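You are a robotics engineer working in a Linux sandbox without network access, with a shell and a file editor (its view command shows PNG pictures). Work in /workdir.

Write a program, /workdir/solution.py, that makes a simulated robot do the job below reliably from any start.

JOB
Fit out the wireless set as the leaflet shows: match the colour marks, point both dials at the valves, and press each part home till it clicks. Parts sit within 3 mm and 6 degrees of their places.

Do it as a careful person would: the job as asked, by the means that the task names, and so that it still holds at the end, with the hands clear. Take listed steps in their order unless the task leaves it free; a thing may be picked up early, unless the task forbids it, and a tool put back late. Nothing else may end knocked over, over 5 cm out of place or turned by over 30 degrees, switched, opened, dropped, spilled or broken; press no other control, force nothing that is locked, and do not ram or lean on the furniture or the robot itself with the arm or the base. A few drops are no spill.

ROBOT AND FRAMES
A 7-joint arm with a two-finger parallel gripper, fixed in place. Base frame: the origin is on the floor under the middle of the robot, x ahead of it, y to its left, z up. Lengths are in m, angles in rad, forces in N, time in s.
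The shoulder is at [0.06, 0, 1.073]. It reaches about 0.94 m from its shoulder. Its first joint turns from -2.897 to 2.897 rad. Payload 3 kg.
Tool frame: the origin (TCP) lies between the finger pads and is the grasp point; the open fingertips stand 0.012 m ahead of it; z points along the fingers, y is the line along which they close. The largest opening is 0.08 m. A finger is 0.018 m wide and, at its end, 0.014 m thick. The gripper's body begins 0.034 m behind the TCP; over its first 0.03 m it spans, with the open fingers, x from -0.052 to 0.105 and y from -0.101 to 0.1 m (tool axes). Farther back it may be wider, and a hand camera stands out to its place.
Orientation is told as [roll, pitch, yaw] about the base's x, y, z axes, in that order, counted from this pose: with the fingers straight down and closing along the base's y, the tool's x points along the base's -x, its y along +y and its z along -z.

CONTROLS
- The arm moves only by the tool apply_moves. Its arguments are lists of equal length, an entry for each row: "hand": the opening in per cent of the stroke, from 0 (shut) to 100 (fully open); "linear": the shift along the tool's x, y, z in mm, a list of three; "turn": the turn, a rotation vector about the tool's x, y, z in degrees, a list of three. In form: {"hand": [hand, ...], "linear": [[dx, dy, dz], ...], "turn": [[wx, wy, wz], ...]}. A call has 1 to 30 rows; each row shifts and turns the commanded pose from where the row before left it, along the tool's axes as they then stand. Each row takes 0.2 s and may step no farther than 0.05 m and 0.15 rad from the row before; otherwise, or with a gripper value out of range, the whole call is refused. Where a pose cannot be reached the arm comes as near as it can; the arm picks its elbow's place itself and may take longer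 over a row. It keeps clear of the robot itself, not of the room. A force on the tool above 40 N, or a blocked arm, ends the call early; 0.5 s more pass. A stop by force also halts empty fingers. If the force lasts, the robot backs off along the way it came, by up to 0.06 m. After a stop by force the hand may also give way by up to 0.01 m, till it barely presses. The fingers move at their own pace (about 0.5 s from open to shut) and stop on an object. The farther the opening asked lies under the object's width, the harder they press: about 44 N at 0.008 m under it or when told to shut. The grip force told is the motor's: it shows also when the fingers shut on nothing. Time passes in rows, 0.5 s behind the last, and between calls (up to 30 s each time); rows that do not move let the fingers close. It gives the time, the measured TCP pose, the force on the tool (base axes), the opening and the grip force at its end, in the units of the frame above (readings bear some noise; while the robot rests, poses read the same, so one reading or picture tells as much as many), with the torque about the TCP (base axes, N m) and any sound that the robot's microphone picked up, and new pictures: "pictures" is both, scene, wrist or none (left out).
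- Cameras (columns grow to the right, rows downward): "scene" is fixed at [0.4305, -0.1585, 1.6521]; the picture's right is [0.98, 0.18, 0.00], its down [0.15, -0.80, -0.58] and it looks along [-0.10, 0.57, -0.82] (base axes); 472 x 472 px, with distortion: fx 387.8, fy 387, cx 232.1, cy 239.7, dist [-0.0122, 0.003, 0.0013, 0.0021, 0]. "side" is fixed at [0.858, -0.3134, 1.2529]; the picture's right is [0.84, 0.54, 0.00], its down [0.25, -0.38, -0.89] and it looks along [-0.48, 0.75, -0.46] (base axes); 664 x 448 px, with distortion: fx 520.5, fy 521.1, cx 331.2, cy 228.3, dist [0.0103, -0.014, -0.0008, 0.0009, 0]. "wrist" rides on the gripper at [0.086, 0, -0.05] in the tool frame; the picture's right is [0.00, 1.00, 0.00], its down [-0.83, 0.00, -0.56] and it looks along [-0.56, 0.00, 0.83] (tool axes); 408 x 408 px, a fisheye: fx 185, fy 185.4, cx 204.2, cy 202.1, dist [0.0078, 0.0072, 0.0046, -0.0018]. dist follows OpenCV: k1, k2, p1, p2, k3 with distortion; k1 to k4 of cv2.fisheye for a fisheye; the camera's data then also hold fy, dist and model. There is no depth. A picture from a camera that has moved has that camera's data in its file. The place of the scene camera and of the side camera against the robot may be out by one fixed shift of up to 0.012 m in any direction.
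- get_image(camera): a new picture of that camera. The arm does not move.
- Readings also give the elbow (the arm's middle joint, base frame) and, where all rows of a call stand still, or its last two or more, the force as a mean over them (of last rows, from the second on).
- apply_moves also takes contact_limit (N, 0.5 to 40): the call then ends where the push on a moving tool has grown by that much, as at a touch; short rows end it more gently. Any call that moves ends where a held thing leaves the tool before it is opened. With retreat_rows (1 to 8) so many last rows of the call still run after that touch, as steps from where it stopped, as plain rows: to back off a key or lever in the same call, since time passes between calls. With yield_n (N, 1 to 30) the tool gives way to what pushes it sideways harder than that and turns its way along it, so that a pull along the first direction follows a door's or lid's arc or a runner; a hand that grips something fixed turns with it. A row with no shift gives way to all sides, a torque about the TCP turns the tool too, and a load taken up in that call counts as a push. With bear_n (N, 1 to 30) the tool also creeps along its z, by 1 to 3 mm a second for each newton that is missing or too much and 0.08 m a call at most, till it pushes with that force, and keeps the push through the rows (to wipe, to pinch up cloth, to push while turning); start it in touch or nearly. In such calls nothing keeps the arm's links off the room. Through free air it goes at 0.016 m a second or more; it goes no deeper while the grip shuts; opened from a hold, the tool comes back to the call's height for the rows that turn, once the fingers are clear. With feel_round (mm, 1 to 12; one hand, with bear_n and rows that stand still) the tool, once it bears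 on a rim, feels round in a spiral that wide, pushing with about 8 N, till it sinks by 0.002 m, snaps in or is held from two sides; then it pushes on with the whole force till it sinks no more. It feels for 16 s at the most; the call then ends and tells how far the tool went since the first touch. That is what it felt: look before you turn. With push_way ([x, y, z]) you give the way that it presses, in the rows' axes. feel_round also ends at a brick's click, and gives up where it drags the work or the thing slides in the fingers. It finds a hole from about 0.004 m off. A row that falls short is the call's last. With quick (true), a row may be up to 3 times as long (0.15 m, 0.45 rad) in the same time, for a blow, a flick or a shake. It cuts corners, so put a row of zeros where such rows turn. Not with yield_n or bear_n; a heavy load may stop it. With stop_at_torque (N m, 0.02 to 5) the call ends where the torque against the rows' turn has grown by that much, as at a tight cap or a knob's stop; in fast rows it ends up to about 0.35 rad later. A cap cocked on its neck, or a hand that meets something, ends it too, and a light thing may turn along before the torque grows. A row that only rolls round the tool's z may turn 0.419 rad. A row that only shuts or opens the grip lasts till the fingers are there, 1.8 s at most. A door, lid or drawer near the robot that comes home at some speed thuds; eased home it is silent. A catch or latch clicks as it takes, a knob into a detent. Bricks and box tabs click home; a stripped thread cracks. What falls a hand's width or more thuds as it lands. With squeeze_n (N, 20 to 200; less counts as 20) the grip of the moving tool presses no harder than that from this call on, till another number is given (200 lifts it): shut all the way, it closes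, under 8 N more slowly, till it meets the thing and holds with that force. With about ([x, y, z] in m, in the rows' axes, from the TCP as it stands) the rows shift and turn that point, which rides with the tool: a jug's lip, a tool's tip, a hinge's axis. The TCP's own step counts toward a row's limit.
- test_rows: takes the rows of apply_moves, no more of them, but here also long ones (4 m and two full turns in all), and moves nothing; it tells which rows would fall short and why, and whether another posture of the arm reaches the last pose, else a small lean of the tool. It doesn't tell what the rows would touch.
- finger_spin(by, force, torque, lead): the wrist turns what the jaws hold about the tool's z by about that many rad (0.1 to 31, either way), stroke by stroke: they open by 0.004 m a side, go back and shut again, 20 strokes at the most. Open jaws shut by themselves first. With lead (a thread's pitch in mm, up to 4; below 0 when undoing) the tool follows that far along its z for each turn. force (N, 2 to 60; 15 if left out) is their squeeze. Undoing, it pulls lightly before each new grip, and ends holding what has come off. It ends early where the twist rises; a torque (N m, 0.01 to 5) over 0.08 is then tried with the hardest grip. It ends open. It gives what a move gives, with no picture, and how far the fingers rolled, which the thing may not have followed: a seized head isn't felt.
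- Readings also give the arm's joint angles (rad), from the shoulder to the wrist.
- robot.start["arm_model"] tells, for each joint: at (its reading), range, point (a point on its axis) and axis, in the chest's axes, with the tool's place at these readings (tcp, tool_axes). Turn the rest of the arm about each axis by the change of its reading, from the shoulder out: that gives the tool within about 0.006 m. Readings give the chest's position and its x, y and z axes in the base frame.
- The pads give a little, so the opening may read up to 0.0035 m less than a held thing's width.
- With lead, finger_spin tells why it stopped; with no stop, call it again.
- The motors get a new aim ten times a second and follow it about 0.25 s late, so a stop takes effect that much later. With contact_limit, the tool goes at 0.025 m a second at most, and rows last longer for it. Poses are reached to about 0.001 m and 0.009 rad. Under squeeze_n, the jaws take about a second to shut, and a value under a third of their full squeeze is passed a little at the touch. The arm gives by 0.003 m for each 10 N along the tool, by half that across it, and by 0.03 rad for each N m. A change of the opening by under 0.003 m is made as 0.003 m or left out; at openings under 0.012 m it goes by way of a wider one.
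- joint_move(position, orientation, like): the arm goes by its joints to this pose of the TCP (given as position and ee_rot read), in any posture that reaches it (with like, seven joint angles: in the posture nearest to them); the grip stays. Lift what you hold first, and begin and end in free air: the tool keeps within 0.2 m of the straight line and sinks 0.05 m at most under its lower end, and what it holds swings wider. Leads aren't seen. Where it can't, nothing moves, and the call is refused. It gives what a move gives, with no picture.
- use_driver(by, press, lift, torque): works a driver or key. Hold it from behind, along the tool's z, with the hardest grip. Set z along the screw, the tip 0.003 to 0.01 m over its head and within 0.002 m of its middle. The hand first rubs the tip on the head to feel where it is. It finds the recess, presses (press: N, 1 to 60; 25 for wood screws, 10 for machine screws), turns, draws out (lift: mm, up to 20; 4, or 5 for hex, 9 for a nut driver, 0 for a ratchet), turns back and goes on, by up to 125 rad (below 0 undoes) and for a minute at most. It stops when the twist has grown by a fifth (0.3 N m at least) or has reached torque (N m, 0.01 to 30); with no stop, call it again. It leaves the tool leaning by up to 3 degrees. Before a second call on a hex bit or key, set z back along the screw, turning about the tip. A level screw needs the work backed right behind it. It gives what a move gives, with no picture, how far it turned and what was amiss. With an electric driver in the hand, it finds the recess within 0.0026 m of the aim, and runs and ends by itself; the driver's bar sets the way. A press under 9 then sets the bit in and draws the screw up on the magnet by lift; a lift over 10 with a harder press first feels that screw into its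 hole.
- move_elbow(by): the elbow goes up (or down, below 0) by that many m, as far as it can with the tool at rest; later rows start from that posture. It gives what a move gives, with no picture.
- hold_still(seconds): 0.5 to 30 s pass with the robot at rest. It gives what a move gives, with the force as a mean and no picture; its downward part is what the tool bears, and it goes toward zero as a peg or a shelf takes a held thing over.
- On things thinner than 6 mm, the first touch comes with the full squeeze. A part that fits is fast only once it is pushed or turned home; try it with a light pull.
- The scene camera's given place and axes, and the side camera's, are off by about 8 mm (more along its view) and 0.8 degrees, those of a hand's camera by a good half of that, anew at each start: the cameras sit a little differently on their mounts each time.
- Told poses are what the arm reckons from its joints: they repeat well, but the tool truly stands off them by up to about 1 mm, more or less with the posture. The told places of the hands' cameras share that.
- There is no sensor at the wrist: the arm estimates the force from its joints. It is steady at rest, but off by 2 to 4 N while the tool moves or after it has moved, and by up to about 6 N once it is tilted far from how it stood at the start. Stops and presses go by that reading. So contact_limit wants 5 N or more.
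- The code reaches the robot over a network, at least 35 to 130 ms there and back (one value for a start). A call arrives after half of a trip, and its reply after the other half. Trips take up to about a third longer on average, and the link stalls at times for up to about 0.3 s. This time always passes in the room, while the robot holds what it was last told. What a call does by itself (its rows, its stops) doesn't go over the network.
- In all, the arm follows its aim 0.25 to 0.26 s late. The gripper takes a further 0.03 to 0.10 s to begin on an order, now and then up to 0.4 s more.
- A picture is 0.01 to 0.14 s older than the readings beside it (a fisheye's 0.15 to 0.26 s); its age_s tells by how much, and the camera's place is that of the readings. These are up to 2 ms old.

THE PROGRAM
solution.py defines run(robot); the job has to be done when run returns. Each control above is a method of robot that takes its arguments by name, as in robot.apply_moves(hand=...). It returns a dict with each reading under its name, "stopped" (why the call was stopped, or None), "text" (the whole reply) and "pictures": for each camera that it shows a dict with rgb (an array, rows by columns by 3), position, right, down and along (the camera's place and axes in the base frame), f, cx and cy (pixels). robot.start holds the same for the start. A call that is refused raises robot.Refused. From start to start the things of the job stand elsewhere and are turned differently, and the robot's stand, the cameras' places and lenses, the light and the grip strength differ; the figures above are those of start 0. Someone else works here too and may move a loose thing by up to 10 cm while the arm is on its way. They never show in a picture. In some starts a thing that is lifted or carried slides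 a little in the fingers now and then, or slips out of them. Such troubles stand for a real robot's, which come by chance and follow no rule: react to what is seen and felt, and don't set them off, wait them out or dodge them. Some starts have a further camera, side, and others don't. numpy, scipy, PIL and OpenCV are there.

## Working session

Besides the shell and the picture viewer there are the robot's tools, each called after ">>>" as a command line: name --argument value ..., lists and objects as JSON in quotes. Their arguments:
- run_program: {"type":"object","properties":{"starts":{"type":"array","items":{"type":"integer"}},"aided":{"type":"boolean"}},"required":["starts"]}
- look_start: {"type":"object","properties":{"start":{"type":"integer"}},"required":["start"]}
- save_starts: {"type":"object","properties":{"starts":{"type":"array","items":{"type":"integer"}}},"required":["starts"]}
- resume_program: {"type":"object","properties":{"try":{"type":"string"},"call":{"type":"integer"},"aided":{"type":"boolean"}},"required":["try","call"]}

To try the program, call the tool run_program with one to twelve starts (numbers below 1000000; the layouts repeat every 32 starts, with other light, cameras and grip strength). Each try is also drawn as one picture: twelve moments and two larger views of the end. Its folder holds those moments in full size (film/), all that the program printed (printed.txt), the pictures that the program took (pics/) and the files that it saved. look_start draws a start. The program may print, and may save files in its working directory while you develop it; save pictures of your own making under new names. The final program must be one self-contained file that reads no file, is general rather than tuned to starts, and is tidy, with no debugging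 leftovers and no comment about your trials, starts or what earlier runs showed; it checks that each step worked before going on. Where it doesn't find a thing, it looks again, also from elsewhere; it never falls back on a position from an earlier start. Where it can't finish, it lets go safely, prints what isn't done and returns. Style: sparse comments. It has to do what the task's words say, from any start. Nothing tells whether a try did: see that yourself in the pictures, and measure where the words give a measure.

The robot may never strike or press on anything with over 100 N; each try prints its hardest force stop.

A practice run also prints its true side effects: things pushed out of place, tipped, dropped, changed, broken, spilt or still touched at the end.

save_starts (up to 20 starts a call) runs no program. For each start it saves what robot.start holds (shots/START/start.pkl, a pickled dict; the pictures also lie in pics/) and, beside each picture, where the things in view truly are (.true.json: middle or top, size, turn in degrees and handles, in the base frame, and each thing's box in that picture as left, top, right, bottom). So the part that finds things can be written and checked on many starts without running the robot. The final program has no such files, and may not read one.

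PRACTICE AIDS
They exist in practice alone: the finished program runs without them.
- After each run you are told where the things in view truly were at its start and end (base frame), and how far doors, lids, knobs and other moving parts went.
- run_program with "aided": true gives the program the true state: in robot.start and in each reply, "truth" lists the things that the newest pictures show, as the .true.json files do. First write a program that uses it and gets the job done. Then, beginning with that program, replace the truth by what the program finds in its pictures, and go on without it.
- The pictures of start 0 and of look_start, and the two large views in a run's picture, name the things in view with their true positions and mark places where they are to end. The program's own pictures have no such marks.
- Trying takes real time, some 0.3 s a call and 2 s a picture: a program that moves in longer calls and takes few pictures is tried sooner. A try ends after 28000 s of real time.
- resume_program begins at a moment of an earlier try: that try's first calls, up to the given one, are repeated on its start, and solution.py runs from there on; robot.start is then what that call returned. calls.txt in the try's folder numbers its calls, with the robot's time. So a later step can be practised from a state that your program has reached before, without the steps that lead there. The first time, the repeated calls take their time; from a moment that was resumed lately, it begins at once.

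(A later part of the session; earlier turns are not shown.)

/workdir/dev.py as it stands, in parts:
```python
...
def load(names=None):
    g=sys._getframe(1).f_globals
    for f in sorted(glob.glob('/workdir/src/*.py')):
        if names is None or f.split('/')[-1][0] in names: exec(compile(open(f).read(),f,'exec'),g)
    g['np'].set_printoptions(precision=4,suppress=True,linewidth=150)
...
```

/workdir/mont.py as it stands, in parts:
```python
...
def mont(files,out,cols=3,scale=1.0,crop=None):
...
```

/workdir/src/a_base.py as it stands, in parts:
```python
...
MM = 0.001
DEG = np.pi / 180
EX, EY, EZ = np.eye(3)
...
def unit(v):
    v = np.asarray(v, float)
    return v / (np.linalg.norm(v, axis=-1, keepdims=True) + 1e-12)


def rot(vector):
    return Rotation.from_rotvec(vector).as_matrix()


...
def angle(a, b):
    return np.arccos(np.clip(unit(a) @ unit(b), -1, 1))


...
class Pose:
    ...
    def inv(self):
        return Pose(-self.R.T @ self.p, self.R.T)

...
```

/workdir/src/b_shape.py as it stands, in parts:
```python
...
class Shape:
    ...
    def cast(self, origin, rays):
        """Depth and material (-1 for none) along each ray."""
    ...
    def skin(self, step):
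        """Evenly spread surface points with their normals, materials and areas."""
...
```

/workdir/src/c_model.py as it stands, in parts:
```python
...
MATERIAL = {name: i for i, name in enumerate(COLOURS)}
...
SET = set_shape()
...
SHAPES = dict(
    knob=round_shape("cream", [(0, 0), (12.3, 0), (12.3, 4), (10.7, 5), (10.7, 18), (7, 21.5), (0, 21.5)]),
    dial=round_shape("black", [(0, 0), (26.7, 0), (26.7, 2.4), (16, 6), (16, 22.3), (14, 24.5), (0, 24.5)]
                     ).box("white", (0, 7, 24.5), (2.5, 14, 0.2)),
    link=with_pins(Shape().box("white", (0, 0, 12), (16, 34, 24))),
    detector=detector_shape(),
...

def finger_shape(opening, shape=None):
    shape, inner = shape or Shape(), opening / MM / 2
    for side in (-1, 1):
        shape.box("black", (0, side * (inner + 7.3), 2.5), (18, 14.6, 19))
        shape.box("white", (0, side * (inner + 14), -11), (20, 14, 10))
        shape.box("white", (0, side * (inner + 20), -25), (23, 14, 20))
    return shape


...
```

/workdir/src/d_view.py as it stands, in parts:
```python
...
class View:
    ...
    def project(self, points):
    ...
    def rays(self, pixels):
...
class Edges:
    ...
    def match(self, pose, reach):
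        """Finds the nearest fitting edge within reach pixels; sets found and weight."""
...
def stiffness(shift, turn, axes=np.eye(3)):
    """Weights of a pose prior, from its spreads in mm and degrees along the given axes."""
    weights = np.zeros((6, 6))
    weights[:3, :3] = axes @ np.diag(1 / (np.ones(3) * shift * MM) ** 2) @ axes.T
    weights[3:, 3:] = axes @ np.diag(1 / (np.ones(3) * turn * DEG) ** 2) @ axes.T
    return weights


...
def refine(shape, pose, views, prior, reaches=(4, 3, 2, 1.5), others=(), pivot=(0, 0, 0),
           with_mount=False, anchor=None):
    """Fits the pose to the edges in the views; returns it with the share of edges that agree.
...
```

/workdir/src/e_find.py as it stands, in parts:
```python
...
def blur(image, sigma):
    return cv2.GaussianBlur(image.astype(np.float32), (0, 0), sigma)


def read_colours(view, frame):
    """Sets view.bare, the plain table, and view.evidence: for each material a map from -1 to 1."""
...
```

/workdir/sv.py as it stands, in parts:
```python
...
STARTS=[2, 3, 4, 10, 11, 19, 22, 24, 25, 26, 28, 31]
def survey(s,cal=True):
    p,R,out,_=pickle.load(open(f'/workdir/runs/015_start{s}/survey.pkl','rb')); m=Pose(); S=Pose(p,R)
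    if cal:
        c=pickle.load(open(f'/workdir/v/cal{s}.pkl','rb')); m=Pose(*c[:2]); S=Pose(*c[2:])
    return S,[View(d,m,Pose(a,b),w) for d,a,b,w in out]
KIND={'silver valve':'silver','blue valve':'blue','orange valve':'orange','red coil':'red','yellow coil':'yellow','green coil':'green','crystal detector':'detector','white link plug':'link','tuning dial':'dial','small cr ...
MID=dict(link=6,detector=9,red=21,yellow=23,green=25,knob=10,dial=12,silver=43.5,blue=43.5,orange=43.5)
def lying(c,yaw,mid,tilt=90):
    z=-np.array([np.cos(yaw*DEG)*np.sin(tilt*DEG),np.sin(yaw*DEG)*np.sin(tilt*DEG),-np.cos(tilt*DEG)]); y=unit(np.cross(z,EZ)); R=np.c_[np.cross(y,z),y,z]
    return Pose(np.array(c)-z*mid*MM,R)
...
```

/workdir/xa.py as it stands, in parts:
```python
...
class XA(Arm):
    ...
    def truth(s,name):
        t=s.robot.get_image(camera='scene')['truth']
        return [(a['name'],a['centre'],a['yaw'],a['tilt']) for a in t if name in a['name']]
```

```bash
cd /workdir && cat src/e_find.py src/f_arm.py dev.py sv.py tr.py mont.py solution.py
```

```text
# ---------------------------------------------------------------- finding the parts

def blur(image, sigma):
    return cv2.GaussianBlur(image.astype(np.float32), (0, 0), sigma)


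def read_colours(view, frame):
    """Sets view.bare, the plain table, and view.evidence: for each material a map from -1 to 1."""
    height, width = view.rgb.shape[:2]
    log = np.log(blur(view.rgb, 0.5) + 12)
    colour = np.dstack([log.mean(2), log[..., 0] - log[..., 1], log[..., 2] - log[..., 1]])
    soft = blur(colour, 0.8)
    contrast = np.sqrt(np.maximum(blur(soft ** 2, 1.5) - blur(soft, 1.5) ** 2, 0).sum(2))
    pixels = np.dstack(np.meshgrid(np.arange(0, width, 2), np.arange(0, height, 2))) + 0.5
    rays = view.rays(pixels.reshape(-1, 2))
    depth = (frame.p[2] - view.pose.p[2]) / np.minimum(rays[:, 2], -0.02)
    ground = view.pose.p + rays * depth[:, None]
    x, y, _ = frame.inv()(ground).T
    nearby = (np.abs(x) < 0.42) & (y < 0.11) & (y > -0.45)
    maps = np.c_[view.sees(ground), nearby * (depth / view.focal[0]) ** 2]
    seen, area = cv2.split(cv2.resize(maps.reshape(*pixels.shape), (width, height)))
    view.seen = ndimage.binary_erosion(seen > 0.5, iterations=2)

    grey = view.seen & (colour[..., 0] > 3.8) & (np.abs(soft[..., 1:]) < 0.25).all(2)
    grain = np.percentile(contrast[grey], 20) if grey.any() else 0.01
    smooth = ndimage.binary_opening(grey & (contrast < 0.018 + 1.3 * grain), iterations=2)
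    labels, _ = ndimage.label(smooth)
    bare = (np.bincount(labels.ravel(), (area * smooth).ravel()) > 0.0015)[labels] & smooth
    base = np.median(soft[bare], axis=0) if bare.any() else np.array([4.9, 0, 0])
    coarse = cv2.resize(np.dstack([soft, np.ones_like(contrast)]) * bare[..., None], None,
                        fx=0.25, fy=0.25, interpolation=cv2.INTER_AREA)
    local = blur(coarse, 4) + 0.1 * blur(coarse, 12) + 1e-3 * np.r_[base, 1]
    colour -= cv2.resize(local[..., :3] / local[..., 3:], (width, height))

    likely = np.array([(1 + (((colour - mean) / spread) ** 2).sum(2) / 6) ** -4.5 / spread.prod()
                       for mean, spread in zip(np.float32(MEAN), np.float32(SPREAD))])
    busy = np.clip((contrast - grain) / 0.06, 0.02, 1)
    likely[[MATERIAL[name] for name in ("silver", "glass", "brass")]] *= busy
    likely[MATERIAL["table"]] *= 1.3 - busy
    usual = 0.05 * likely.sum(0) + 0.25 * likely[:3].sum(0) + 0.3
    view.evidence = np.clip(np.log(likely / usual) / 2, -1, 1) * view.seen
    plain = view.evidence[:2].max(0) > 0
    view.bare = ndimage.binary_dilation(bare, iterations=12, mask=plain | bare)
    return view


# ---------------------------------------------------------------- the arm

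class Kinematics:
    def __init__(self, start):
        model = start["arm_model"]
        chest = Pose(start["chest position"], np.array(start["chest axes"]).T)
        self.zero = np.array(model["at"])
        self.low, self.high = np.array(model["range"]).T
        self.points, self.axes = chest(model["point"]), unit(model["axis"] @ chest.R.T)
        self.tool = chest @ Pose(model["tcp"], np.array(model["tool_axes"]).T)
        self.shoulder = self.points[1]

    def forward(self, q):
        """Tool places and axes, joint places and axes, for an array of postures."""
        R, t = np.broadcast_to(np.eye(3), (len(q), 3, 3)), np.zeros((len(q), 3))
        points, axes = [], []
        for point, axis, turn in zip(self.points, self.axes, (q - self.zero).T[..., None, None]):
            points.append(R @ point + t), axes.append(R @ axis)
            cross = np.cross(np.eye(3), axis)
            R = R @ (np.eye(3) + np.sin(turn) * cross + (1 - np.cos(turn)) * (cross @ cross))
            t = points[-1] - R @ point
        return R @ self.tool.p + t, R @ self.tool.R, np.stack(points, 1), np.stack(axes, 1)

    def solve(self, poses, seeds=None):
        """Elbow-up postures for the poses and their room to the nearest limit (< 0: no way)."""
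        p, R = np.array([a.p for a in poses]), np.array([a.R for a in poses])
        if seeds is None:
            q = np.tile([0, 0.4, 0, 1.9, 0, 1.1, 0.0], (len(p), 1))
            wrist = p - 0.2 * R[:, :, 2] - self.shoulder
            q[:, 0] = np.arctan2(wrist[:, 1], wrist[:, 0])
            _, now, _, axes = self.forward(q)
            change = R @ now.transpose(0, 2, 1)
            twist = Rotation.from_matrix(change).as_quat()
            q[:, 6] = 2 * np.arctan2((twist[:, :3] * axes[:, 6]).sum(1), twist[:, 3])
        else:
            q = np.array(seeds, float)
        for step in range(24):
            at, now, points, axes = self.forward(q)
            error = np.c_[p - at, 0.3 * rotvec(R @ now.transpose(0, 2, 1))]
            J = np.concatenate([np.cross(axes, at[:, None] - points), 0.3 * axes], 2)
            back = J @ np.linalg.inv(J.transpose(0, 2, 1) @ J + 1e-4 * np.eye(6))
            wish = -0.5 * q * (np.arange(7) == 2) * (step < 18)
            error -= np.einsum("nj,nji->ni", wish, J)
            move = wish + np.einsum("nji,ni->nj", back, error)
            q += move / np.maximum(1, np.abs(move).max(1, keepdims=True) / 0.4)
            q[:, 3] = np.maximum(q[:, 3], 0.55)
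        if seeds is None:
            middle = (self.low[6] + self.high[6]) / 2
            q[:, 6] = (q[:, 6] - middle + np.pi) % (2 * np.pi) + middle - np.pi
        room = np.minimum(np.minimum(q - self.low, self.high - q).min(1), q[:, 3] - 0.55)
        return q, np.where(np.linalg.norm(error, axis=1) < MM, room, -1.0)


class Arm:
    def __init__(self, robot):
        self.robot, self.reading = robot, robot.start
        self.kinematics = Kinematics(robot.start)
        self.aim, self.opening = self.pose, 0.08
        self.mount = Pose()
        self.heard = ""

    @property
    def pose(self):
        turn = Rotation.from_euler("xyz", self.reading["ee_rot"]).as_matrix()
        return Pose(self.reading["position"], turn @ DOWN)

    @property
    def joints(self):
        return np.array(self.reading["joint angles"])

    @property
    def width(self):
        return self.reading["width"]

    @property
    def force(self):
        return np.array(self.reading["ft_force"])

    def follow(self, poses, step=0.04, rest=0, **options):
        """Goes through the poses in straight lines; returns why it stopped, if it did."""
        path = [self.aim]
        for goal in poses:
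            last = path[-1]
            count = int(np.ceil(max(np.linalg.norm(goal.p - last.p) / step, 1e-3,
                                    np.linalg.norm(rotvec(goal.R @ last.R.T)) / 0.14)))
            path += [last.towards(goal, (i + 1) / count) for i in range(count)]
        path += [path[-1]] * rest
        rows = [a.inv() @ b for a, b in zip(path, path[1:])]
        self.heard = ""
        for first in range(0, len(rows), 30):
            batch = rows[first:first + 30]
            self.reading = self.robot.apply_moves(
                hand=[float(self.opening / 0.08 * 100)] * len(batch),
                linear=[(row.p / MM).tolist() for row in batch],
                turn=[(rotvec(row.R) / DEG).tolist() for row in batch], **options)
            self.heard += self.reading["text"]
            self.aim = path[first + len(batch)]
            if self.reading["stopped"]:
                self.aim = self.pose
                return self.reading["stopped"]
        return None

    def grip(self, opening):
        self.opening = float(np.clip(opening, 0, 0.08))
        return self.follow([], rest=1)

    def look(self):
        picture = self.robot.get_image(camera="wrist")["pictures"]["wrist"]
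        return View(picture, self.mount, self.pose, self.width)
import glob,json,sys,pickle,time
def load(names=None):
    g=sys._getframe(1).f_globals
    for f in sorted(glob.glob('/workdir/src/*.py')):
        if names is None or f.split('/')[-1][0] in names: exec(compile(open(f).read(),f,'exec'),g)
    g['np'].set_printoptions(precision=4,suppress=True,linewidth=150)
import numpy as np, cv2
from mont import mont
def picture(f):
    d=json.load(open(f.replace('.png','.json'))); d['rgb']=cv2.imread(f)[...,::-1].copy(); return d
def draw(view,sets,scale=3,pad=12,box=None):
    """sets: list of (pixels, colour)"""
    P=np.vstack([s[0] for s in sets]+[np.zeros((0,2))])
    if box is None:
        if not len(P): P=np.array([[204,204.]])
        lo=np.maximum(P.min(0)-pad,0).astype(int);hi=np.minimum(P.max(0)+pad,view.rgb.shape[1::-1]).astype(int)
    else: lo,hi=np.array(box[:2]),np.array(box[2:])
    im=cv2.resize(view.rgb[lo[1]:hi[1],lo[0]:hi[0],::-1],None,fx=scale,fy=scale,interpolation=cv2.INTER_CUBIC)
    for px,c in sets:
        for u in ((px-lo+.5)*scale-.5).round().astype(int): cv2.circle(im,(int(u[0]),int(u[1])),1 if scale>3 else 0,c,-1)
    return im
from dev import *
load('abcde')
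from tr import truth
import os
STARTS=[2, 3, 4, 10, 11, 19, 22, 24, 25, 26, 28, 31]
def survey(s,cal=True):
    p,R,out,_=pickle.load(open(f'/workdir/runs/015_start{s}/survey.pkl','rb')); m=Pose(); S=Pose(p,R)
    if cal:
        c=pickle.load(open(f'/workdir/v/cal{s}.pkl','rb')); m=Pose(*c[:2]); S=Pose(*c[2:])
    return S,[View(d,m,Pose(a,b),w) for d,a,b,w in out]
KIND={'silver valve':'silver','blue valve':'blue','orange valve':'orange','red coil':'red','yellow coil':'yellow','green coil':'green','crystal detector':'detector','white link plug':'link','tuning dial':'dial','small cream knob':'knob'}
MID=dict(link=6,detector=9,red=21,yellow=23,green=25,knob=10,dial=12,silver=43.5,blue=43.5,orange=43.5)
def lying(c,yaw,mid,tilt=90):
    z=-np.array([np.cos(yaw*DEG)*np.sin(tilt*DEG),np.sin(yaw*DEG)*np.sin(tilt*DEG),-np.cos(tilt*DEG)]); y=unit(np.cross(z,EZ)); R=np.c_[np.cross(y,z),y,z]
    return Pose(np.array(c)-z*mid*MM,R)
def simple(t):
    k=KIND[t['name']]; c=np.array(t['centre'])
    if t['tilt']<2 and k in('knob','dial','silver','blue','orange'): return k,Pose(c-EZ*MID[k]*MM,rot(EZ*t['yaw']*DEG))
    if abs(t['tilt']-90)<2 and c[2]<0.7495: return k,lying(c,t['yaw'],MID[k])
    return k,None
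def render(v,things):
    """material image"""
    out=np.full(v.rgb.shape[:2],-1); dep=np.full(v.rgb.shape[:2],np.inf); who=out.copy()
    for i,(sh,P) in enumerate(things):
        pts=P(sh.skin(8)[0])
        if not v.sees(pts).any(): continue
        px=v.project(pts); lo=np.clip(px.min(0)-6,0,407).astype(int); hi=np.clip(px.max(0)+6,0,407).astype(int)
        g=np.dstack(np.meshgrid(np.arange(lo[0],hi[0]+1),np.arange(lo[1],hi[1]+1))).reshape(-1,2); r=v.rays(g.astype(float))
        d,m=sh.cast(P.inv()(v.pose.p),r@P.R); ok=(d<dep[g[:,1],g[:,0]])&v.sees(v.pose.p+r*np.minimum(d,1)[:,None]); g=g[ok]
        dep[g[:,1],g[:,0]]=d[ok]; out[g[:,1],g[:,0]]=m[ok]; who[g[:,1],g[:,0]]=i
    return out,who
if __name__=='__main__':
    for s in STARTS:
        S,V=survey(s,False); t=time.time(); P=calibrate(V[:6],S); m=V[0].mount
        pickle.dump((m.p,m.R,P.p,P.R),open(f'v/cal{s}.pkl','wb'))
        print(s,round(time.time()-t,1),P.p,(rotvec(P.R)/DEG).round(2),'mount',(m.p/MM).round(1),(rotvec(m.R)/DEG).round(2),'single',np.abs([(refine(SET,P,[v],FLAT,(2,1.5))[0].p-P.p)/MM for v in V]).max(1).round(1))
import json,glob,pickle
def truth(s):
    out=[]
    for f in sorted(glob.glob(f'shots/{s}/pics/*.true.json')):
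        for t in json.load(open(f))['things']:
            if not any(t['name']==o['name'] and t.get('centre')==o.get('centre') for o in out): out.append(t)
    return out
import sys,cv2,numpy as np
def mont(files,out,cols=3,scale=1.0,crop=None):
    ims=[]
    for f in files:
        a=cv2.imread(f) if isinstance(f,str) else f
        if crop: a=a[crop[1]:crop[3],crop[0]:crop[2]]
        a=cv2.resize(a,None,fx=scale,fy=scale,interpolation=cv2.INTER_CUBIC)
        if isinstance(f,str): cv2.putText(a,f.split('/')[-1][:3],(2,12),0,0.45,(0,255,255),1)
        ims.append(a)
    h=max(a.shape[0] for a in ims);w=max(a.shape[1] for a in ims)
    cols=min(cols,len(ims)); W=np.zeros((h*((len(ims)+cols-1)//cols),w*cols,3),np.uint8)
    for i,a in enumerate(ims): W[i//cols*h:i//cols*h+a.shape[0],i%cols*w:i%cols*w+a.shape[1]]=a
    cv2.imwrite(out,W)
if __name__=='__main__':
    import glob
    d=glob.glob('runs/'+sys.argv[1]+'*')[0]; sc=float(sys.argv[2]); cols=int(sys.argv[3]); crop=None; fs=[]
    for a in sys.argv[4:]:
        if ',' in a: crop=[int(x) for x in a.split(',')]
        else: fs+=sorted(glob.glob(f'{d}/pics/{a}*.png'))
    mont(fs,'v/a.png',cols,sc,crop)
import sys; sys.path.insert(0,'/workdir')
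from xa import *
sys.stdout=open('log.txt','w',buffering=1)
def run(robot):
    x=XA(robot); v=View(robot.start['pictures']['scene']); S,m=find_set(v,.74); S,m=find_set(v,.74,S); print(S.p,m)
    out=[]
    for cx,cy,cz,yaw,tilt in [(0,-150,270,0,0),(60,-90,230,80,20),(-60,-90,230,-80,20),(0,-70,230,-170,10),(0,-220,190,0,-25),(0,-70,260,0,30),
        (-250,-60,290,20,5),(-330,-190,280,30,0),(-330,-340,270,30,0),(-110,-350,250,0,0),(110,-350,250,0,0),(330,-340,270,-30,0),(330,-190,280,-20,0),(270,-60,280,-10,5)]:
        R=S.R@T(90+yaw,tilt); g=Pose(S(np.array([cx,cy,cz])*MM)-R@[.086,0,-.05],R)
        for k in range(12):
            if x.kinematics.solve([g])[1][0]>.1: break
            g=g.shifted(unit((x.kinematics.shoulder-g.p)*[1,1,0])*.015)
        x.travel(g,.74); w=x.look(); out.append((w.data,x.pose.p,x.pose.R,x.width))
    truth=robot.get_image(camera='scene').get('truth')
    pickle.dump((S.p,S.R,out,truth),open('survey.pkl','wb'))
```

```bash
cd /workdir && cat xa.py xb.py t8.py; python3 sv.py; cat shots/4/pics/000_scene.true.json | head -c 1500
```

```text
from dev import *
load('abcdf')
def T(yaw,tilt=0,roll=0): return rot(EZ*yaw*DEG)@rot(EY*tilt*DEG)@rot(EX*roll*DEG)@DOWN
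class XA(Arm):
    def extra(s): return [l[:150] for l in s.heard.split('\n') if l.split(':')[0] not in ('clock','position','ee_rot','ft_force','torque','width','gripper_force','joint angles','elbow','chest position','chest axes',"joints allow a turn about the tool's z of",'stops so far')]
    def say(s,tag=''): print(tag,'p',s.pose.p,'e',((s.pose.p-s.aim.p)/MM).round(1),(rotvec(s.pose.R@s.aim.R.T)/DEG).round(1),'F',s.force,'T',s.reading['torque'],'w',s.width,s.reading['gripper_force'],'t',s.reading['clock'],s.extra())
    def travel(s,goal,z=0.95,rest=2):
        K=s.kinematics; q1,room=K.solve([goal]); q0=s.joints
        if room[0]<0.05: print('ROOM',room,q1)
        n=int(max(2,np.abs(q1-q0).max()/0.11,np.linalg.norm(goal.p-s.aim.p)/0.04))+1; sh=np.linspace(0,1,n)
        _,R,_,_=K.forward(q0+sh[:,None]*(q1[0]-q0))
        za=max(z,s.aim.p[2]);zb=max(z,goal.p[2])
        path=[Pose(np.r_[(s.aim.p+(goal.p-s.aim.p)*a)[:2],za+(zb-za)*a],r) for a,r in zip(sh,R)]
        r=s.follow(path+[goal],rest=rest); print('travel',q1[0].round(2),s.joints.round(2),((s.pose.p-goal.p)/MM).round(1),r)
    def view(s,c,dist,yaw,off=0,tilt=10,z=0.93):
        """camera at dist from c, off degrees from vertical (towards tool +x)"""
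        R=T(yaw,tilt); d=rot(EZ*yaw*DEG)@np.array([-np.sin(off*DEG),0,np.cos(off*DEG)])
        s.travel(Pose(np.array(c)+d*dist-R@[0.086,0,-0.05],R),z); return s.look()
    def truth(s,name):
        t=s.robot.get_image(camera='scene')['truth']
        return [(a['name'],a['centre'],a['yaw'],a['tilt']) for a in t if name in a['name']]
from xa import *
TAB=0.74
def lying(c,yaw,mid,tilt=90):
    z=-np.array([np.cos(yaw*DEG)*np.sin(tilt*DEG),np.sin(yaw*DEG)*np.sin(tilt*DEG),-np.cos(tilt*DEG)]); y=unit(np.cross(z,EZ)); R=np.c_[np.cross(y,z),y,z]
    return Pose(np.array(c)-z*mid*MM,R)
SET4=Pose((0.7588,0.1799,0.74),rot(-EZ*np.pi/2))
class XB(XA):
    def __init__(s,robot):
        super().__init__(robot); s.mount=Pose(*pickle.load(open('/workdir/mount4.pkl','rb'))); s.k=0
    def save(s,im,name=None):
        s.k+=1; cv2.imwrite(name or 'm%02d.png'%s.k,im)
    def fit(s,shape,pose,views,prior=FLAT,reaches=(8,5,3,2,1.5),**k):
        p,sh=refine(shape,pose,views,prior,reaches,**k)
        print('fit',((p.p-pose.p)/MM).round(1),(rotvec(p.R@pose.R.T)/DEG).round(1),round(sh,2))
        v=views[-1]; s.save(draw(v,[(v.project(p(Edges(v,shape,p).points)),(255,0,255))],3,15))
        return p
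    def go(s,p,**k):
        r=s.follow([p],**k); return r
    def settle(s,goal,n=2):
        s.follow([goal],rest=2)
        for i in range(n):
            e=goal.p-s.pose.p
            if np.linalg.norm(e)<0.3*MM: break
            s.follow([s.aim.shifted(e)],rest=2)
    def inhand(s,shape,part):
        v=s.look(); p=s.fit(shape,part,[v],stiffness((3,0.3,3),(1,5,1),s.pose.R),(5,3,2,1.5)); 
        return s.pose.inv()@p
    def steps(s,d,n,tag='',**k):
        for i in range(n):
            r=s.follow([s.aim.shifted(np.array(d)*MM)],rest=2,**k); s.say(tag)
            if r: break
    def press(s,limit=37,step=1.5,n=30,tag='press',slip=None):
        for i in range(n):
            F=s.force; d=np.r_[F[:2]/5*(np.linalg.norm(F[:2])>1.5),-step]
            r=s.follow([s.aim.shifted(d*MM)],rest=1); s.say(tag)
            if r or 'snap' in s.heard or s.force[2]>limit: break
        return 'snap' in s.heard
    def relax(s):
        s.follow([Pose(s.pose.p,s.aim.R)],rest=1); s.say('relax')
    def tip(s,top,R,limit=37):
        s.grip(0); g=Pose(top-R[:,2]*.012,R)
        s.go(g.shifted(EZ*.02)); s.settle(g.shifted(EZ*.004)); ok=s.press(limit,2,tag='tip'); s.relax(); s.go(g.shifted(EZ*.04)); return ok
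def resumed(robot,start=4,opening=0):
    robot.start['arm_model']=pickle.load(open('/workdir/shots/%d/start.pkl'%start,'rb'))['arm_model']
    x=XB(robot); x.opening=opening; return x
def capture(x,home,depth,offs):
    for o in offs:
        g=home.shifted(np.array([o[0],o[1],0])*MM).turned(rot(EZ*o[2]*DEG),home(np.array(o[3:] or (0,0,0))*MM))
        x.settle(g); p0=x.pose.p
        x.follow([x.aim.shifted(-EZ*depth*MM)],step=.002,rest=2)
        print(o,'from',((p0-home.p)/MM).round(1),'to',((x.pose.p-home.p)/MM).round(1),x.force,x.extra()[1:])
        x.follow([x.aim.shifted(EZ*depth*MM)],step=.005)
from sv import *
ims=[]
for s,i in[(10,6),(19,7),(10,13),(24,13),(2,7),(25,13),(3,6),(22,7),(26,6),(28,12),(31,7),(11,6)]:
    S,V=survey(s); v=V[i]; t=time.time(); E=read_colours(v,S).evidence; e=lambda *n:np.max([E[MATERIAL[k]] for k in n],0)
    f=lambda *a:(np.dstack(a)*127+128).astype(np.uint8)[:300]
    im=v.rgb[:,:,::-1].copy(); im[v.bare,0]=255
    ims+=[im[:300],f(e('silver'),e('white'),e('cream'))]
print(time.time()-t)
mont(ims,'v/a.png',6,.8)
2 5.5 [ 0.8088 -0.0194  0.7393] [ -0.05  -0.03 -90.05] mount [ 4.4  3.9 -4.7] [-0.22  0.5   0.41] single [0.1 0.1 0.2 0.2 0.  0.1 0.5 0.9 2.6 2.2 1.2 0.7 0.4 0.2]
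3 5.2 [0.7085 0.0811 0.7397] [  0.06   0.03 -89.97] mount [-1.4 -2.4  8.9] [-0.59 -0.38 -0.19] single [0.4 0.2 0.1 0.2 0.3 0.1 0.5 2.1 2.3 1.5 1.3 1.2 1.3 0.9]
4 5.2 [0.7587 0.1795 0.7401] [  0.04  -0.03 -90.14] mount [-0.2 -1.4 14.5] [-0.3   0.11  0.27] single [0.2 0.4 0.1 0.3 0.2 0.2 0.3 1.8 2.8 1.6 1.6 0.6 0.6 0.3]
10 5.3 [0.5872 0.4878 0.7403] [  0.08  -0.09 -44.99] mount [ 0.4 -1.  -6.5] [-0.49  0.02  0.32] single [0.2 0.2 0.1 0.3 0.1 0.1 0.6 1.4 1.4 0.4 0.4 2.  2.3 1. ]
11 5.0 [ 0.5229 -0.4801  0.7402] [   0.07   -0.04 -135.07] mount [-1.2  4.3 -2.2] [0.33 0.32 0.53] single [0.2 0.3 0.2 0.2 0.2 0.2 0.8 1.5 2.2 1.5 0.7 1.2 0.9 0.6]
19 4.0 [0.5866 0.4866 0.74  ] [  0.03  -0.07 -45.14] mount [ 1.1 -2.7 -2.5] [-0.21  0.11  0.05] single [0.3 0.2 0.3 0.3 0.2 0.1 0.4 0.5 1.5 1.8 1.5 0.2 0.4 0.6]
22 4.0 [0.5519 0.5928 0.7402] [  0.05  -0.02 -45.13] mount [ 5.4  4.2 -4.1] [0.2  0.   0.27] single [0.1 0.1 0.4 0.2 0.1 0.2 0.5 1.4 1.3 1.  0.7 1.1 0.4 0.6]
24 3.9 [0.5868 0.4864 0.7388] [  0.01   0.01 -45.08] mount [ 0.4  0.  -8.6] [-0.46 -0.5   0.3 ] single [0.3 0.1 0.3 0.1 0.1 0.2 0.3 0.8 0.7 0.9 0.8 0.6 0.5 0.7]
25 3.8 [0.6576 0.4172 0.74  ] [  0.05  -0.   -45.24] mount [-2.   2.4  1.2] [-0.13 -0.41  0.23] single [0.3 0.1 0.1 1.9 0.2 0.1 1.1 1.4 2.1 1.6 1.1 1.  2.  0.9]
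26 3.8 [0.5511 0.5935 0.7408] [  0.1   -0.06 -45.08] mount [5.4 4.3 7.8] [ 0.44 -0.16 -0.11] single [0.1 0.2 0.  0.1 0.2 0.2 0.5 1.7 2.  1.  0.9 0.7 1.1 0.7]
28 4.6 [0.5157 0.6288 0.7401] [  0.05   0.02 -45.04] mount [-3.  -0.   2.9] [ 0.14 -0.08  0.21] single [0.3 0.3 0.3 0.2 0.2 0.  0.7 1.2 3.  1.8 1.5 1.8 0.7 0.9]
31 3.8 [0.7091 0.1792 0.7394] [  0.01  -0.09 -89.91] mount [2.7 0.1 9.4] [ 0.03  0.76 -0.03] single [0.3 0.1 0.2 0.1 0.1 0.2 0.7 0.9 0.8 0.5 0.7 2.6 1.8 0.6]
{"time_s": 0.0, "things": [{"name": "silver valve", "centre": [0.494, 0.475, 0.758], "size": [0.04, 0.04, 0.087], "yaw": 55.0, "tilt": 84, "foot_top_z": [0.729, 0.788], "box": [164, 314, 189, 350]}, {"name": "blue valve", "centre": [0.712, 0.398, 0.791], "size": [0.04, 0.04, 0.087], "yaw": -108.0, "tilt": 0, "foot_top_z": [0.748, 0.835], "box": [134, 232, 152, 258]}, {"name": "silver valve", "centre": [0.732, 0.461, 0.791], "size": [0.04, 0.04, 0.087], "yaw": -108.0, "tilt": 0, "foot_top_z": [0.748, 0.835], "box": [107, 242, 127, 268]}, {"name": "orange valve", "centre": [0.752, 0.524, 0.791], "size": [0.04, 0.04, 0.087], "yaw": -108.0, "tilt": 0, "foot_top_z": [0.748, 0.835], "box": [79, 252, 101, 278]}, {"name": "silver valve", "centre": [0.653, 0.452, 0.791], "size": [0.04, 0.04, 0.087], "yaw": -108.0, "tilt": 0, "foot_top_z": [0.748, 0.835], "box": [129, 261, 149, 286]}, {"name": "red coil", "centre": [0.786, -0.075, 0.748], "size": [0.016, 0.042, 0.066], "yaw": 85.0, "tilt": 90, "foot_top_z": [0.74, 0.756], "box": [249, 141, 270, 156]}, {"name": "yellow coil", "centre": [0.551, -0.037, 0.748], "size": [0.016, 0.046, 0.07], "yaw": 81.0, "tilt": 90, "foot_top_z": [0.74, 0.756], "box": [298, 190, 323, 209]}, {"name": "green coil", "centre": [0.845, -0.184, 0.748], "size": [0.016, 0.05, 0.074], "yaw":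 -139.0, "tilt": 90, "foot_top_z": [0.74, 0.756], "box": [258, 115, 283, 130]}, {"name": "crystal detector", "centre": [0.533, 0.103, 0.748], "size": [0.017, 0.034, 0.042], "yaw
```

View /workdir/start0/pics/000_scene.png

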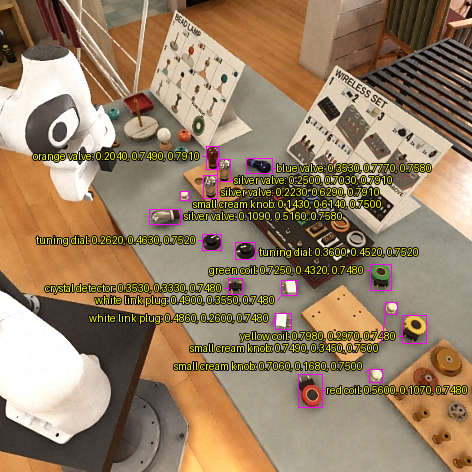

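```bash
cd /workdir && cat > t9.py <<'E'
from sv import *
s=int(sys.argv[1]); S,V=survey(s)
mont([v.rgb[:330,:,::-1].copy() for v in [V[0],V[4]]+V[6:]],'v/a.png',4,1)
for t in truth(s): print(t['name'],(S.inv()(t['centre'])/MM).round(),t['yaw'],t['tilt'])
E
python3 t9.py 10
```

```text
silver valve [-412. -133.   23.] 178.0 101
blue valve [-224.  -86.   51.] -45.0 0
silver valve [-265.   13.   18.] 162.0 84
orange valve [-338.   64.   18.] -85.0 84
silver valve [-258. -158.   51.] -45.0 0
red coil [287.  79.  18.] -126.0 83
yellow coil [ 342. -301.    8.] -154.0 90
green coil [280. -74.  44.] -45.0 0
crystal detector [314.  45.   7.] 116.0 89
white link plug [ 162. -162.    8.] 143.0 90
white link plug [ 217. -228.    8.] -38.0 90
tuning dial [  -7. -246.   12.] -22.0 0
tuning dial [-124. -168.   12.] -28.0 0
small cream knob [ 101. -217.   10.] -15.0 0
small cream knob [-123. -237.   10.] -56.0 0
small cream knob [396. -33.   9.] -75.0 0
```

View /workdir/v/a.png

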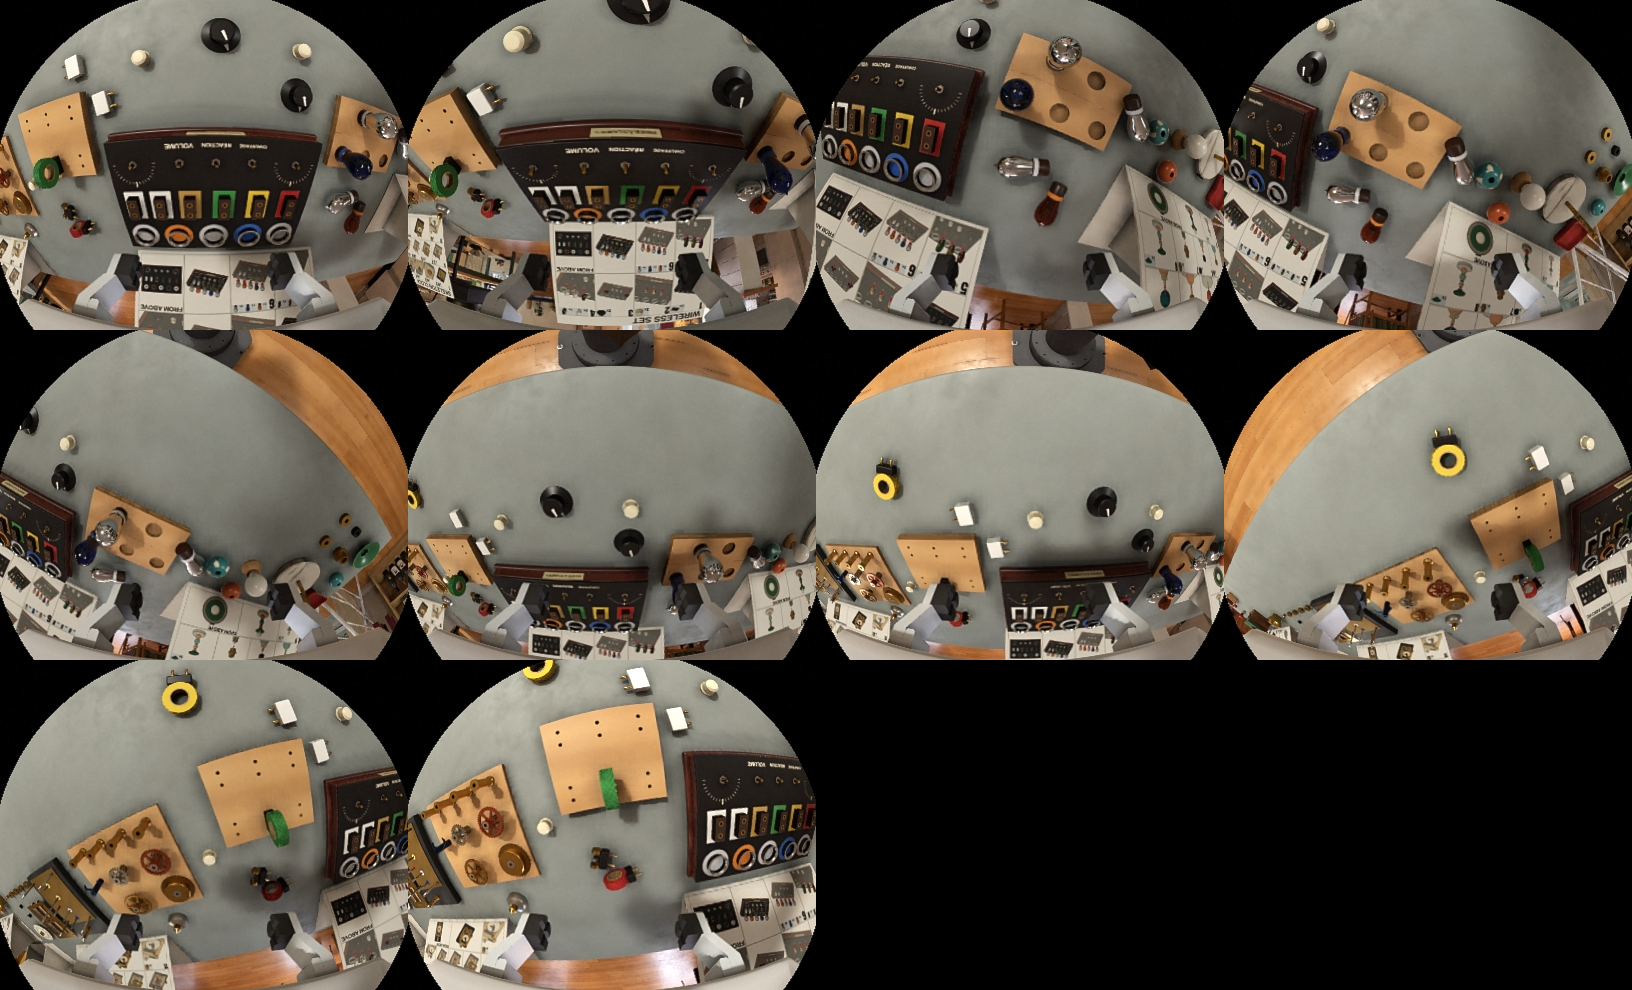

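```bash
cd /workdir && cat > t10.py <<'E'
from sv import *
sets=pickle.load(open('sets.pkl','rb')); print(type(sets), list(sets.items())[:1] if isinstance(sets,dict) else sets[:1])
import collections
C=collections.Counter()
for s in range(32):
    T=truth(s)
    if len(T)!=16: print(s,len(T))
    for t in T:
        C[(KIND[t['name']] if 'valve' not in t['name'] else 'valve',t['tilt'],round(t['centre'][2]-.74,3))]+=1
for k in sorted(C): print(k,C[k])
E
python3 t10.py
```

```text
<class 'dict'> [(0, (array([0.5146, 0.5491, 0.74  ]), array([[ 0.7072,  0.707 ,  0.    ],
       [-0.707 ,  0.7072, -0.0002],
       [-0.0002,  0.0002,  1.    ]])))]
('detector', 89, 0.008) 32
('dial', 0, 0.012) 64
('green', 0, 0.044) 1
('green', 90, 0.008) 31
('knob', 0, 0.01) 96
('link', 0, 0.025) 1
('link', 54, 0.011) 1
('link', 90, 0.008) 62
('red', 83, 0.019) 1
('red', 90, 0.008) 31
('valve', 0, 0.051) 83
('valve', 84, 0.018) 69
('valve', 101, 0.023) 2
('valve', 102, 0.023) 1
('valve', 103, 0.023) 1
('valve', 105, 0.024) 1
('valve', 106, 0.024) 1
('valve', 107, 0.025) 2
('yellow', 90, 0.008) 32
```

```bash
cd /workdir && python3 - <<'E'
s=open('src/e_find.py').read()
s=s.replace("""    nearby = (np.abs(x) < 0.42) & (y < 0.11) & (y > -0.45)
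""","""    nearby = (np.abs(x) < 0.42) & (y < 0.11) & (y > -0.45) & ((np.abs(x) > 0.23) | (y < -0.14))
""")
s=s.replace("""    view.bare = ndimage.binary_dilation(bare, iterations=12, mask=plain | bare)
    return view
""","""    view.bare = ndimage.binary_dilation(bare, iterations=12, mask=plain | bare)
    return view


def paint(view, shape, pose):
    \"\"\"The pixels that a shape covers, with its depth and material there.\"\"\"
    size = np.array(view.rgb.shape[1::-1])
    points = pose(shape.skin(12)[0])
    pixels = view.project(points[(points - view.pose.p) @ view.pose.R[:, 2] > 0])
    low = np.clip(pixels.min(0, initial=1e3) - 8, 0, size).astype(int)
    high = np.clip(pixels.max(0, initial=-1e3) + 8, 0, size).astype(int)
    u, v = (a.ravel() for a in np.mgrid[low[0]:max(high[0], low[0]), low[1]:max(high[1], low[1])])
    depth, material = shape.cast(pose.inv()(view.pose.p), view.rays(np.c_[u, v] + 0.0) @ pose.R)
    hit = material >= 0
    return (v[hit], u[hit]), depth[hit], material[hit]


class Search:
    \"\"\"Looks for parts in what the things that are known leave unexplained.\"\"\"

    def __init__(self, views, frame, known=()):
        self.views, self.frame, self.known = views, frame, []
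        self.depth = [np.where(view.seen, np.inf, 0) for view in views]
        self.claimed = [np.zeros(view.seen.shape) for view in views]
        for shape, pose in known:
            self.explain(shape, pose)

    def explain(self, shape, pose):
        self.known.append((shape, pose))
        for view, depth, claimed in zip(self.views, self.depth, self.claimed):
            at, distance, material = paint(view, shape, pose)
            fits = np.zeros(depth.shape, np.float32)
            fits[at] = np.maximum(view.evidence[(material, *at)], 0) + 0.01
            depth[at] = np.minimum(depth[at], distance)
            np.maximum(claimed, cv2.dilate(fits, np.ones((3, 3))), out=claimed)

    def read(self, index, points, materials):
        \"\"\"Evidence for these materials at these points, and whether they can be seen.\"\"\"
        view = self.views[index]
        pixels = np.clip(view.project(points) + 0.5, 0, np.array(view.seen.shape[::-1]) - 1)
        u, v = np.moveaxis(pixels.astype(int), -1, 0)
        distance = np.linalg.norm(points - view.pose.p, axis=-1)
        free = distance < self.depth[index][v, u]
        evidence = view.evidence[materials, v, u] - self.claimed[index][v, u]
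        return np.maximum(evidence, -1) * free, free / distance ** 2

    def blobs(self, kind, region, count):
        \"\"\"The likeliest places of a kind within a region of the set's frame.\"\"\"
        cell = 4 * MM
        xs, ys = (np.arange(low, high, cell) for low, high in region)
        points = self.frame(np.stack(np.meshgrid(xs, ys, LEVELS, indexing="ij"), -1))
        materials = np.array([MATERIAL[name] for name in KINDS[kind].looks])[:, None, None, None]
        total, weight = np.zeros(points.shape[:3]), np.full(points.shape[:3], 2.0)
        for index in range(len(self.views)):
            evidence, clear = self.read(index, points, materials)
            total, weight = total + (evidence.max(0) + 0.5) * clear, weight + clear
        plan = np.maximum(total / weight, 0)
        sigma = KINDS[kind].blob * MM / cell
        strength = blur(plan, sigma) - blur(plan, 2.5 * sigma)
        peaks = np.argwhere(strength == ndimage.maximum_filter(strength, (7, 7, 9)))
        peaks = peaks[np.argsort(-strength[tuple(peaks.T)])[:count]]
        return [points[tuple(peak)] for peak in peaks if strength[tuple(peak)] > 0.05]

    def nearest(self, place, count):
        clear = [self.read(i, place + AROUND, 0)[1].mean() for i in range(len(self.views))]
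        return [i for i in np.argsort(clear)[::-1][:count] if clear[i] > 0]

    def agreement(self, shape, p, R, chosen):
        \"\"\"How much of the shape's surface has its colour in the views, for an array of poses.\"\"\"
        points, normals, materials, areas = shape.skin(7)
        world = points @ R.transpose(0, 2, 1) + p[:, None]
        total, whole = 0.0, 1e-9
        for index in chosen:
            eye = np.einsum("nji,nj->ni", R, self.views[index].pose.p - p)
            facing = areas * np.maximum(unit(eye) @ normals.T, 0)
            evidence, clear = self.read(index, world, materials)
            total += (facing * evidence * clear).sum(1)
            whole += areas.sum() / 4 * np.mean(clear)
        return total / whole

    def settle(self, kind, place, rest, chosen):
        \"\"\"The best pose near a place that rests in the given way (None: in any way).\"\"\"
        shape, middle = SHAPES[kind], KINDS[kind].middle
        random, count = np.random.default_rng(0), 150 if rest else 600
        spread = np.array([1, 1, 1, 1, 1, 1.0])
        if rest:
            R = rot(np.linspace(0, 2 * np.pi, count)[:, None] * EZ) @ rest.R
            spread[2:5] = not rest.level, 0, 0
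            place = np.r_[place[:2], self.frame.p[2] + rest.height] if rest.level else place
        else:
            R = Rotation.random(count, random_state=0).as_matrix()
        bulk = R @ (middle - KINDS[kind].spot)
        centres = place + bulk * spread[:3] + random.normal(size=(count, 3)) * spread[:3] * 3 * MM
        for scale in (1, 0.7, 0.5, 0.3, 0.2, 0.1):
            p = centres - R @ middle
            lowest = (R[:, 2] @ shape.skin(7)[0].T).min(1) + p[:, 2] - self.frame.p[2]
            score = self.agreement(shape, p, R, chosen) + 30 * np.minimum(lowest + 2 * MM, 0)
            order = np.argsort(-score)
            best = score[order[0]], Pose(p[order[0]], R[order[0]])
            parents = order[(np.linspace(0, 1, count // 2) ** 2 * 12 * scale).astype(int)]
            noise = random.normal(size=(len(parents), 6)) * spread * scale
            noise[0] = 0
            centres, R = centres[parents] + noise[:, :3] * 6 * MM, rot(noise[:, 3:] * 0.3) @ R[parents]
        return best

    def examine(self, kind, place):
        \"\"\"The pose of a part at a place, with a merit of about 1 for a good match.\"\"\"
        chosen, best = self.nearest(place, 4), (0.0, None)
        views = [self.views[i] for i in chosen]
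        others = [(shape, pose) for shape, pose in self.known
                  if shape is not SET and np.linalg.norm(pose.p - place) < 0.1]
        tries = sorted(((*self.settle(kind, place, rest, chosen), rest)
                        for rest in KINDS[kind].rests + [None] if chosen), key=lambda t: -t[0])
        for score, pose, rest in tries:
            if score < max(0.05, 0.7 * tries[0][0]):
                break
            prior = stiffness(10, 15) if not rest else FLAT if rest.level else UPRIGHT
            pose, share = refine(SHAPES[kind], pose, views, prior, (3, 2, 1.5), others,
                                 KINDS[kind].middle)
            score = self.agreement(SHAPES[kind], pose.p[None], pose.R[None], chosen)[0]
            merit = (score + share) / 2 * (1 if rest else 0.92)
            if DEBUG: print('     ',kind,None if not rest else rest.level,round(score,2),round(share,2))
            best = max(best, (merit, pose), key=lambda t: t[0])
        return best

    def find(self, kind, count, region=((-0.62, 0.56), (-0.48, 0.2))):
        \"\"\"Up to count poses of a kind, the best first.\"\"\"
        tries = [self.examine(kind, place) for place in self.blobs(kind, region, count + 3)]
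        found = []
        for merit, pose in sorted(tries, key=lambda t: -t[0]):
            middle = KINDS[kind].middle
            if DEBUG and pose: print('  ',kind,round(merit,2),(self.frame.inv()(pose(middle))/MM).round())
            if merit > 0.3 and len(found) < count and all(
                    np.linalg.norm(pose(middle) - other(middle)) > 0.018 for other in found):
                found.append(pose)
                self.explain(SHAPES[kind], pose)
        return found


DEBUG = False
LEVELS = np.array([10, 25, 45, 65]) * MM
AROUND = np.vstack([np.eye(3), -np.eye(3)]) * 10 * MM
UPRIGHT = stiffness(30, (0.02, 0.02, 30))
""")
open('src/e_find.py','w').write(s)
s=open('src/a_base.py').read()
s=s.replace("import os\n","import os\nfrom collections import namedtuple\n")
open('src/a_base.py','w').write(s)
s=open('src/c_model.py').read()
s=s.replace("""

def finger_shape""","""
# A way to rest: the part's axes, the height of its middle, and whether that height is sure.
Rest = namedtuple("Rest", "R height level")
# How a kind is told: its chief materials, where they lie, their blob's size, its middle, its rests.
Kind = namedtuple("Kind", "looks spot blob middle rests")


def describe(looks, spot, blob, middle, lying=None):
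    rests = [Rest(np.eye(3), middle * MM, lying is None)]
    if lying:
        rests.append(Rest(rot(EY * lying[0] * DEG), lying[1] * MM, True))
    return Kind(looks, EZ * spot * MM, blob, EZ * middle * MM, rests)


KINDS = dict(
    green=describe(["green"], 37, 12, 25, (90, 8)), yellow=describe(["yellow"], 35, 12, 23, (90, 8)),
    red=describe(["red"], 33, 11, 21, (90, 8)), blue=describe(["blue_glass"], 57, 11, 43.5, (84, 18)),
    orange=describe(["orange_glass"], 57, 11, 43.5, (84, 18)), dial=describe(["black"], 10, 13, 12),
    silver=describe(["silver"], 57, 11, 43.5, (84, 18)), link=describe(["white"], 12, 8, 12, (90, 8)),
    knob=describe(["cream"], 12, 7, 10),
    detector=describe(["brass", "black", "glass"], 15, 9, 15, (90, 8.3)))


def finger_shape""")
open('src/c_model.py','w').write(s)
E
cat > t11.py <<'E'
from sv import *
import collections
ss=[int(a) for a in sys.argv[1:] if a.isdigit()] or STARTS
DEBUG='d' in sys.argv
for s in ss:
    S,V=survey(s); t0=time.time(); V=[V[0],V[4]]+V[6:]
    for v in V: read_colours(v,S)
    t1=time.time(); F=Search(V,S,[(SET,S)]); T=truth(s); out=[]; res=[]
    for k in KINDS:
        tt=[t for t in T if KIND[t['name']]==k]; ps=F.find(k,len(tt)); res+=[(k,p.p,p.R) for p in ps]
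        for t in tt:
            if not ps: out.append(k+':MISSING'); continue
            p=min(ps,key=lambda p:np.linalg.norm(p(EZ*MID[k]*MM)-t['centre'])); e=(p(EZ*MID[k]*MM)-t['centre'])/MM
            tilt=angle(p.R[:,2],EZ)/DEG; 
            if t['tilt']>20: dy=(np.arctan2(-p.R[1,2],-p.R[0,2])/DEG-t['yaw']+180)%360-180
            elif k=='dial': dy=(np.arctan2(p.R[1,0],p.R[0,0])/DEG-t['yaw']+180)%360-180
            else: dy=0
            bad=np.linalg.norm(e)>4 or abs(tilt-t['tilt'])>4 or abs(dy)>5
            out.append(f"{k}:{np.linalg.norm(e):.1f}"+(f"!! e{e.round(1)} tilt {tilt:.0f}/{t['tilt']} dy {dy:.0f}" if bad else ''))
    print(s,f'{t1-t0:.1f}s {time.time()-t1:.1f}s',' '.join(out),flush=True)
    pickle.dump(res,open(f'v/found{s}.pkl','wb'))
E
python3 t11.py 10 d
```

```text
10 2.0s 14.3s green:0.8 yellow:1.2 red:1.8!! e[ 1.8  0.3 -0.2] tilt 83/83 dy -90 blue:2.9 orange:1.1!! e[0.8 0.8 0.3] tilt 84/84 dy -53 dial:1.8!! e[ 0.9  0.9 -1.3] tilt 0/0 dy -49 dial:0.8 silver:1.6!! e[ 0.2  0.8 -1.4] tilt 103/101 dy 98 silver:1.0!! e[0.8 0.4 0.3] tilt 84/84 dy -12 silver:1.7 link:86.7!! e[ -6.8 -86.5   0.2] tilt 90/90 dy 177 link:1.3 knob:1.1 knob:0.8 knob:1.3 detector:539.3!! e[-508.9 -160.8   77.4] tilt 89/89 dy -92
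```

```bash
cd /workdir && sed -i "s/^DEBUG=/import sv; sv.DEBUG=/; s/if t\['tilt'\]>20: dy/if 88<t['tilt']<92: dy/" t11.py && python3 t11.py 10 d 2>&1 | grep -v "^      " 
```

```text
   green 0.41 [280. -73.  44.]
   yellow 0.68 [ 342. -300.    8.]
   yellow 0.06 [-67.  -2.  19.]
   red 0.51 [288.  81.  18.]
   red 0.5 [288.  81.  18.]
   blue 0.54 [-224.  -85.   54.]
   blue 0.39 [  72. -465.   50.]
   blue 0.29 [ -89. -471.   43.]
   blue 0.23 [  61. -482.   19.]
   orange 0.8 [-338.   66.   18.]
   orange 0.42 [-88. -97.  17.]
   orange 0.34 [491. -59.  21.]
   orange 0.31 [-549.  -83.   13.]
   dial 0.92 [-124. -167.   12.]
   dial 0.88 [  -7. -245.   11.]
   dial 0.83 [-280. -463.   13.]
   dial 0.73 [  50. -463.   13.]
   dial 0.6 [-106. -434.   80.]
   silver 0.66 [-264.   14.   18.]
   silver 0.61 [-412. -132.   22.]
   silver 0.44 [-258. -157.   52.]
   silver 0.33 [-550. -167.   57.]
   silver 0.23 [528. 118.  14.]
   silver 0.04 [ 179. -462.   19.]
   link 0.67 [-232.  196.   68.]
   link 0.63 [ 212. -228.    8.]
   link 0.62 [-22. 188.   8.]
   link 0.62 [-137.  198.   77.]
   link 0.57 [ 168. -160.    8.]
   knob 0.55 [-123. -236.   11.]
   knob 0.54 [ 101. -216.   10.]
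   knob 0.53 [397. -33.  10.]
   knob 0.41 [-527. -159.   53.]
   knob 0.4 [ 177. -446.   11.]
   knob 0.38 [ 383. -437.   32.]
   detector 0.42 [  66. -434.   86.]
   detector 0.4 [-291. -425.   95.]
   detector 0.34 [-114. -436.   78.]
   detector 0.21 [-82. 178.  49.]
10 2.5s 14.8s green:0.8 yellow:1.2 red:1.8 blue:2.9 orange:1.1 dial:1.8!! e[ 0.9  0.9 -1.3] tilt 0/0 dy -49 dial:0.8 silver:1.6 silver:1.0 silver:1.7 link:86.7!! e[ -6.8 -86.5   0.2] tilt 90/90 dy 177 link:1.3 knob:1.1 knob:0.8 knob:1.3 detector:539.3!! e[-508.9 -160.8   77.4] tilt 89/89 dy -92
```

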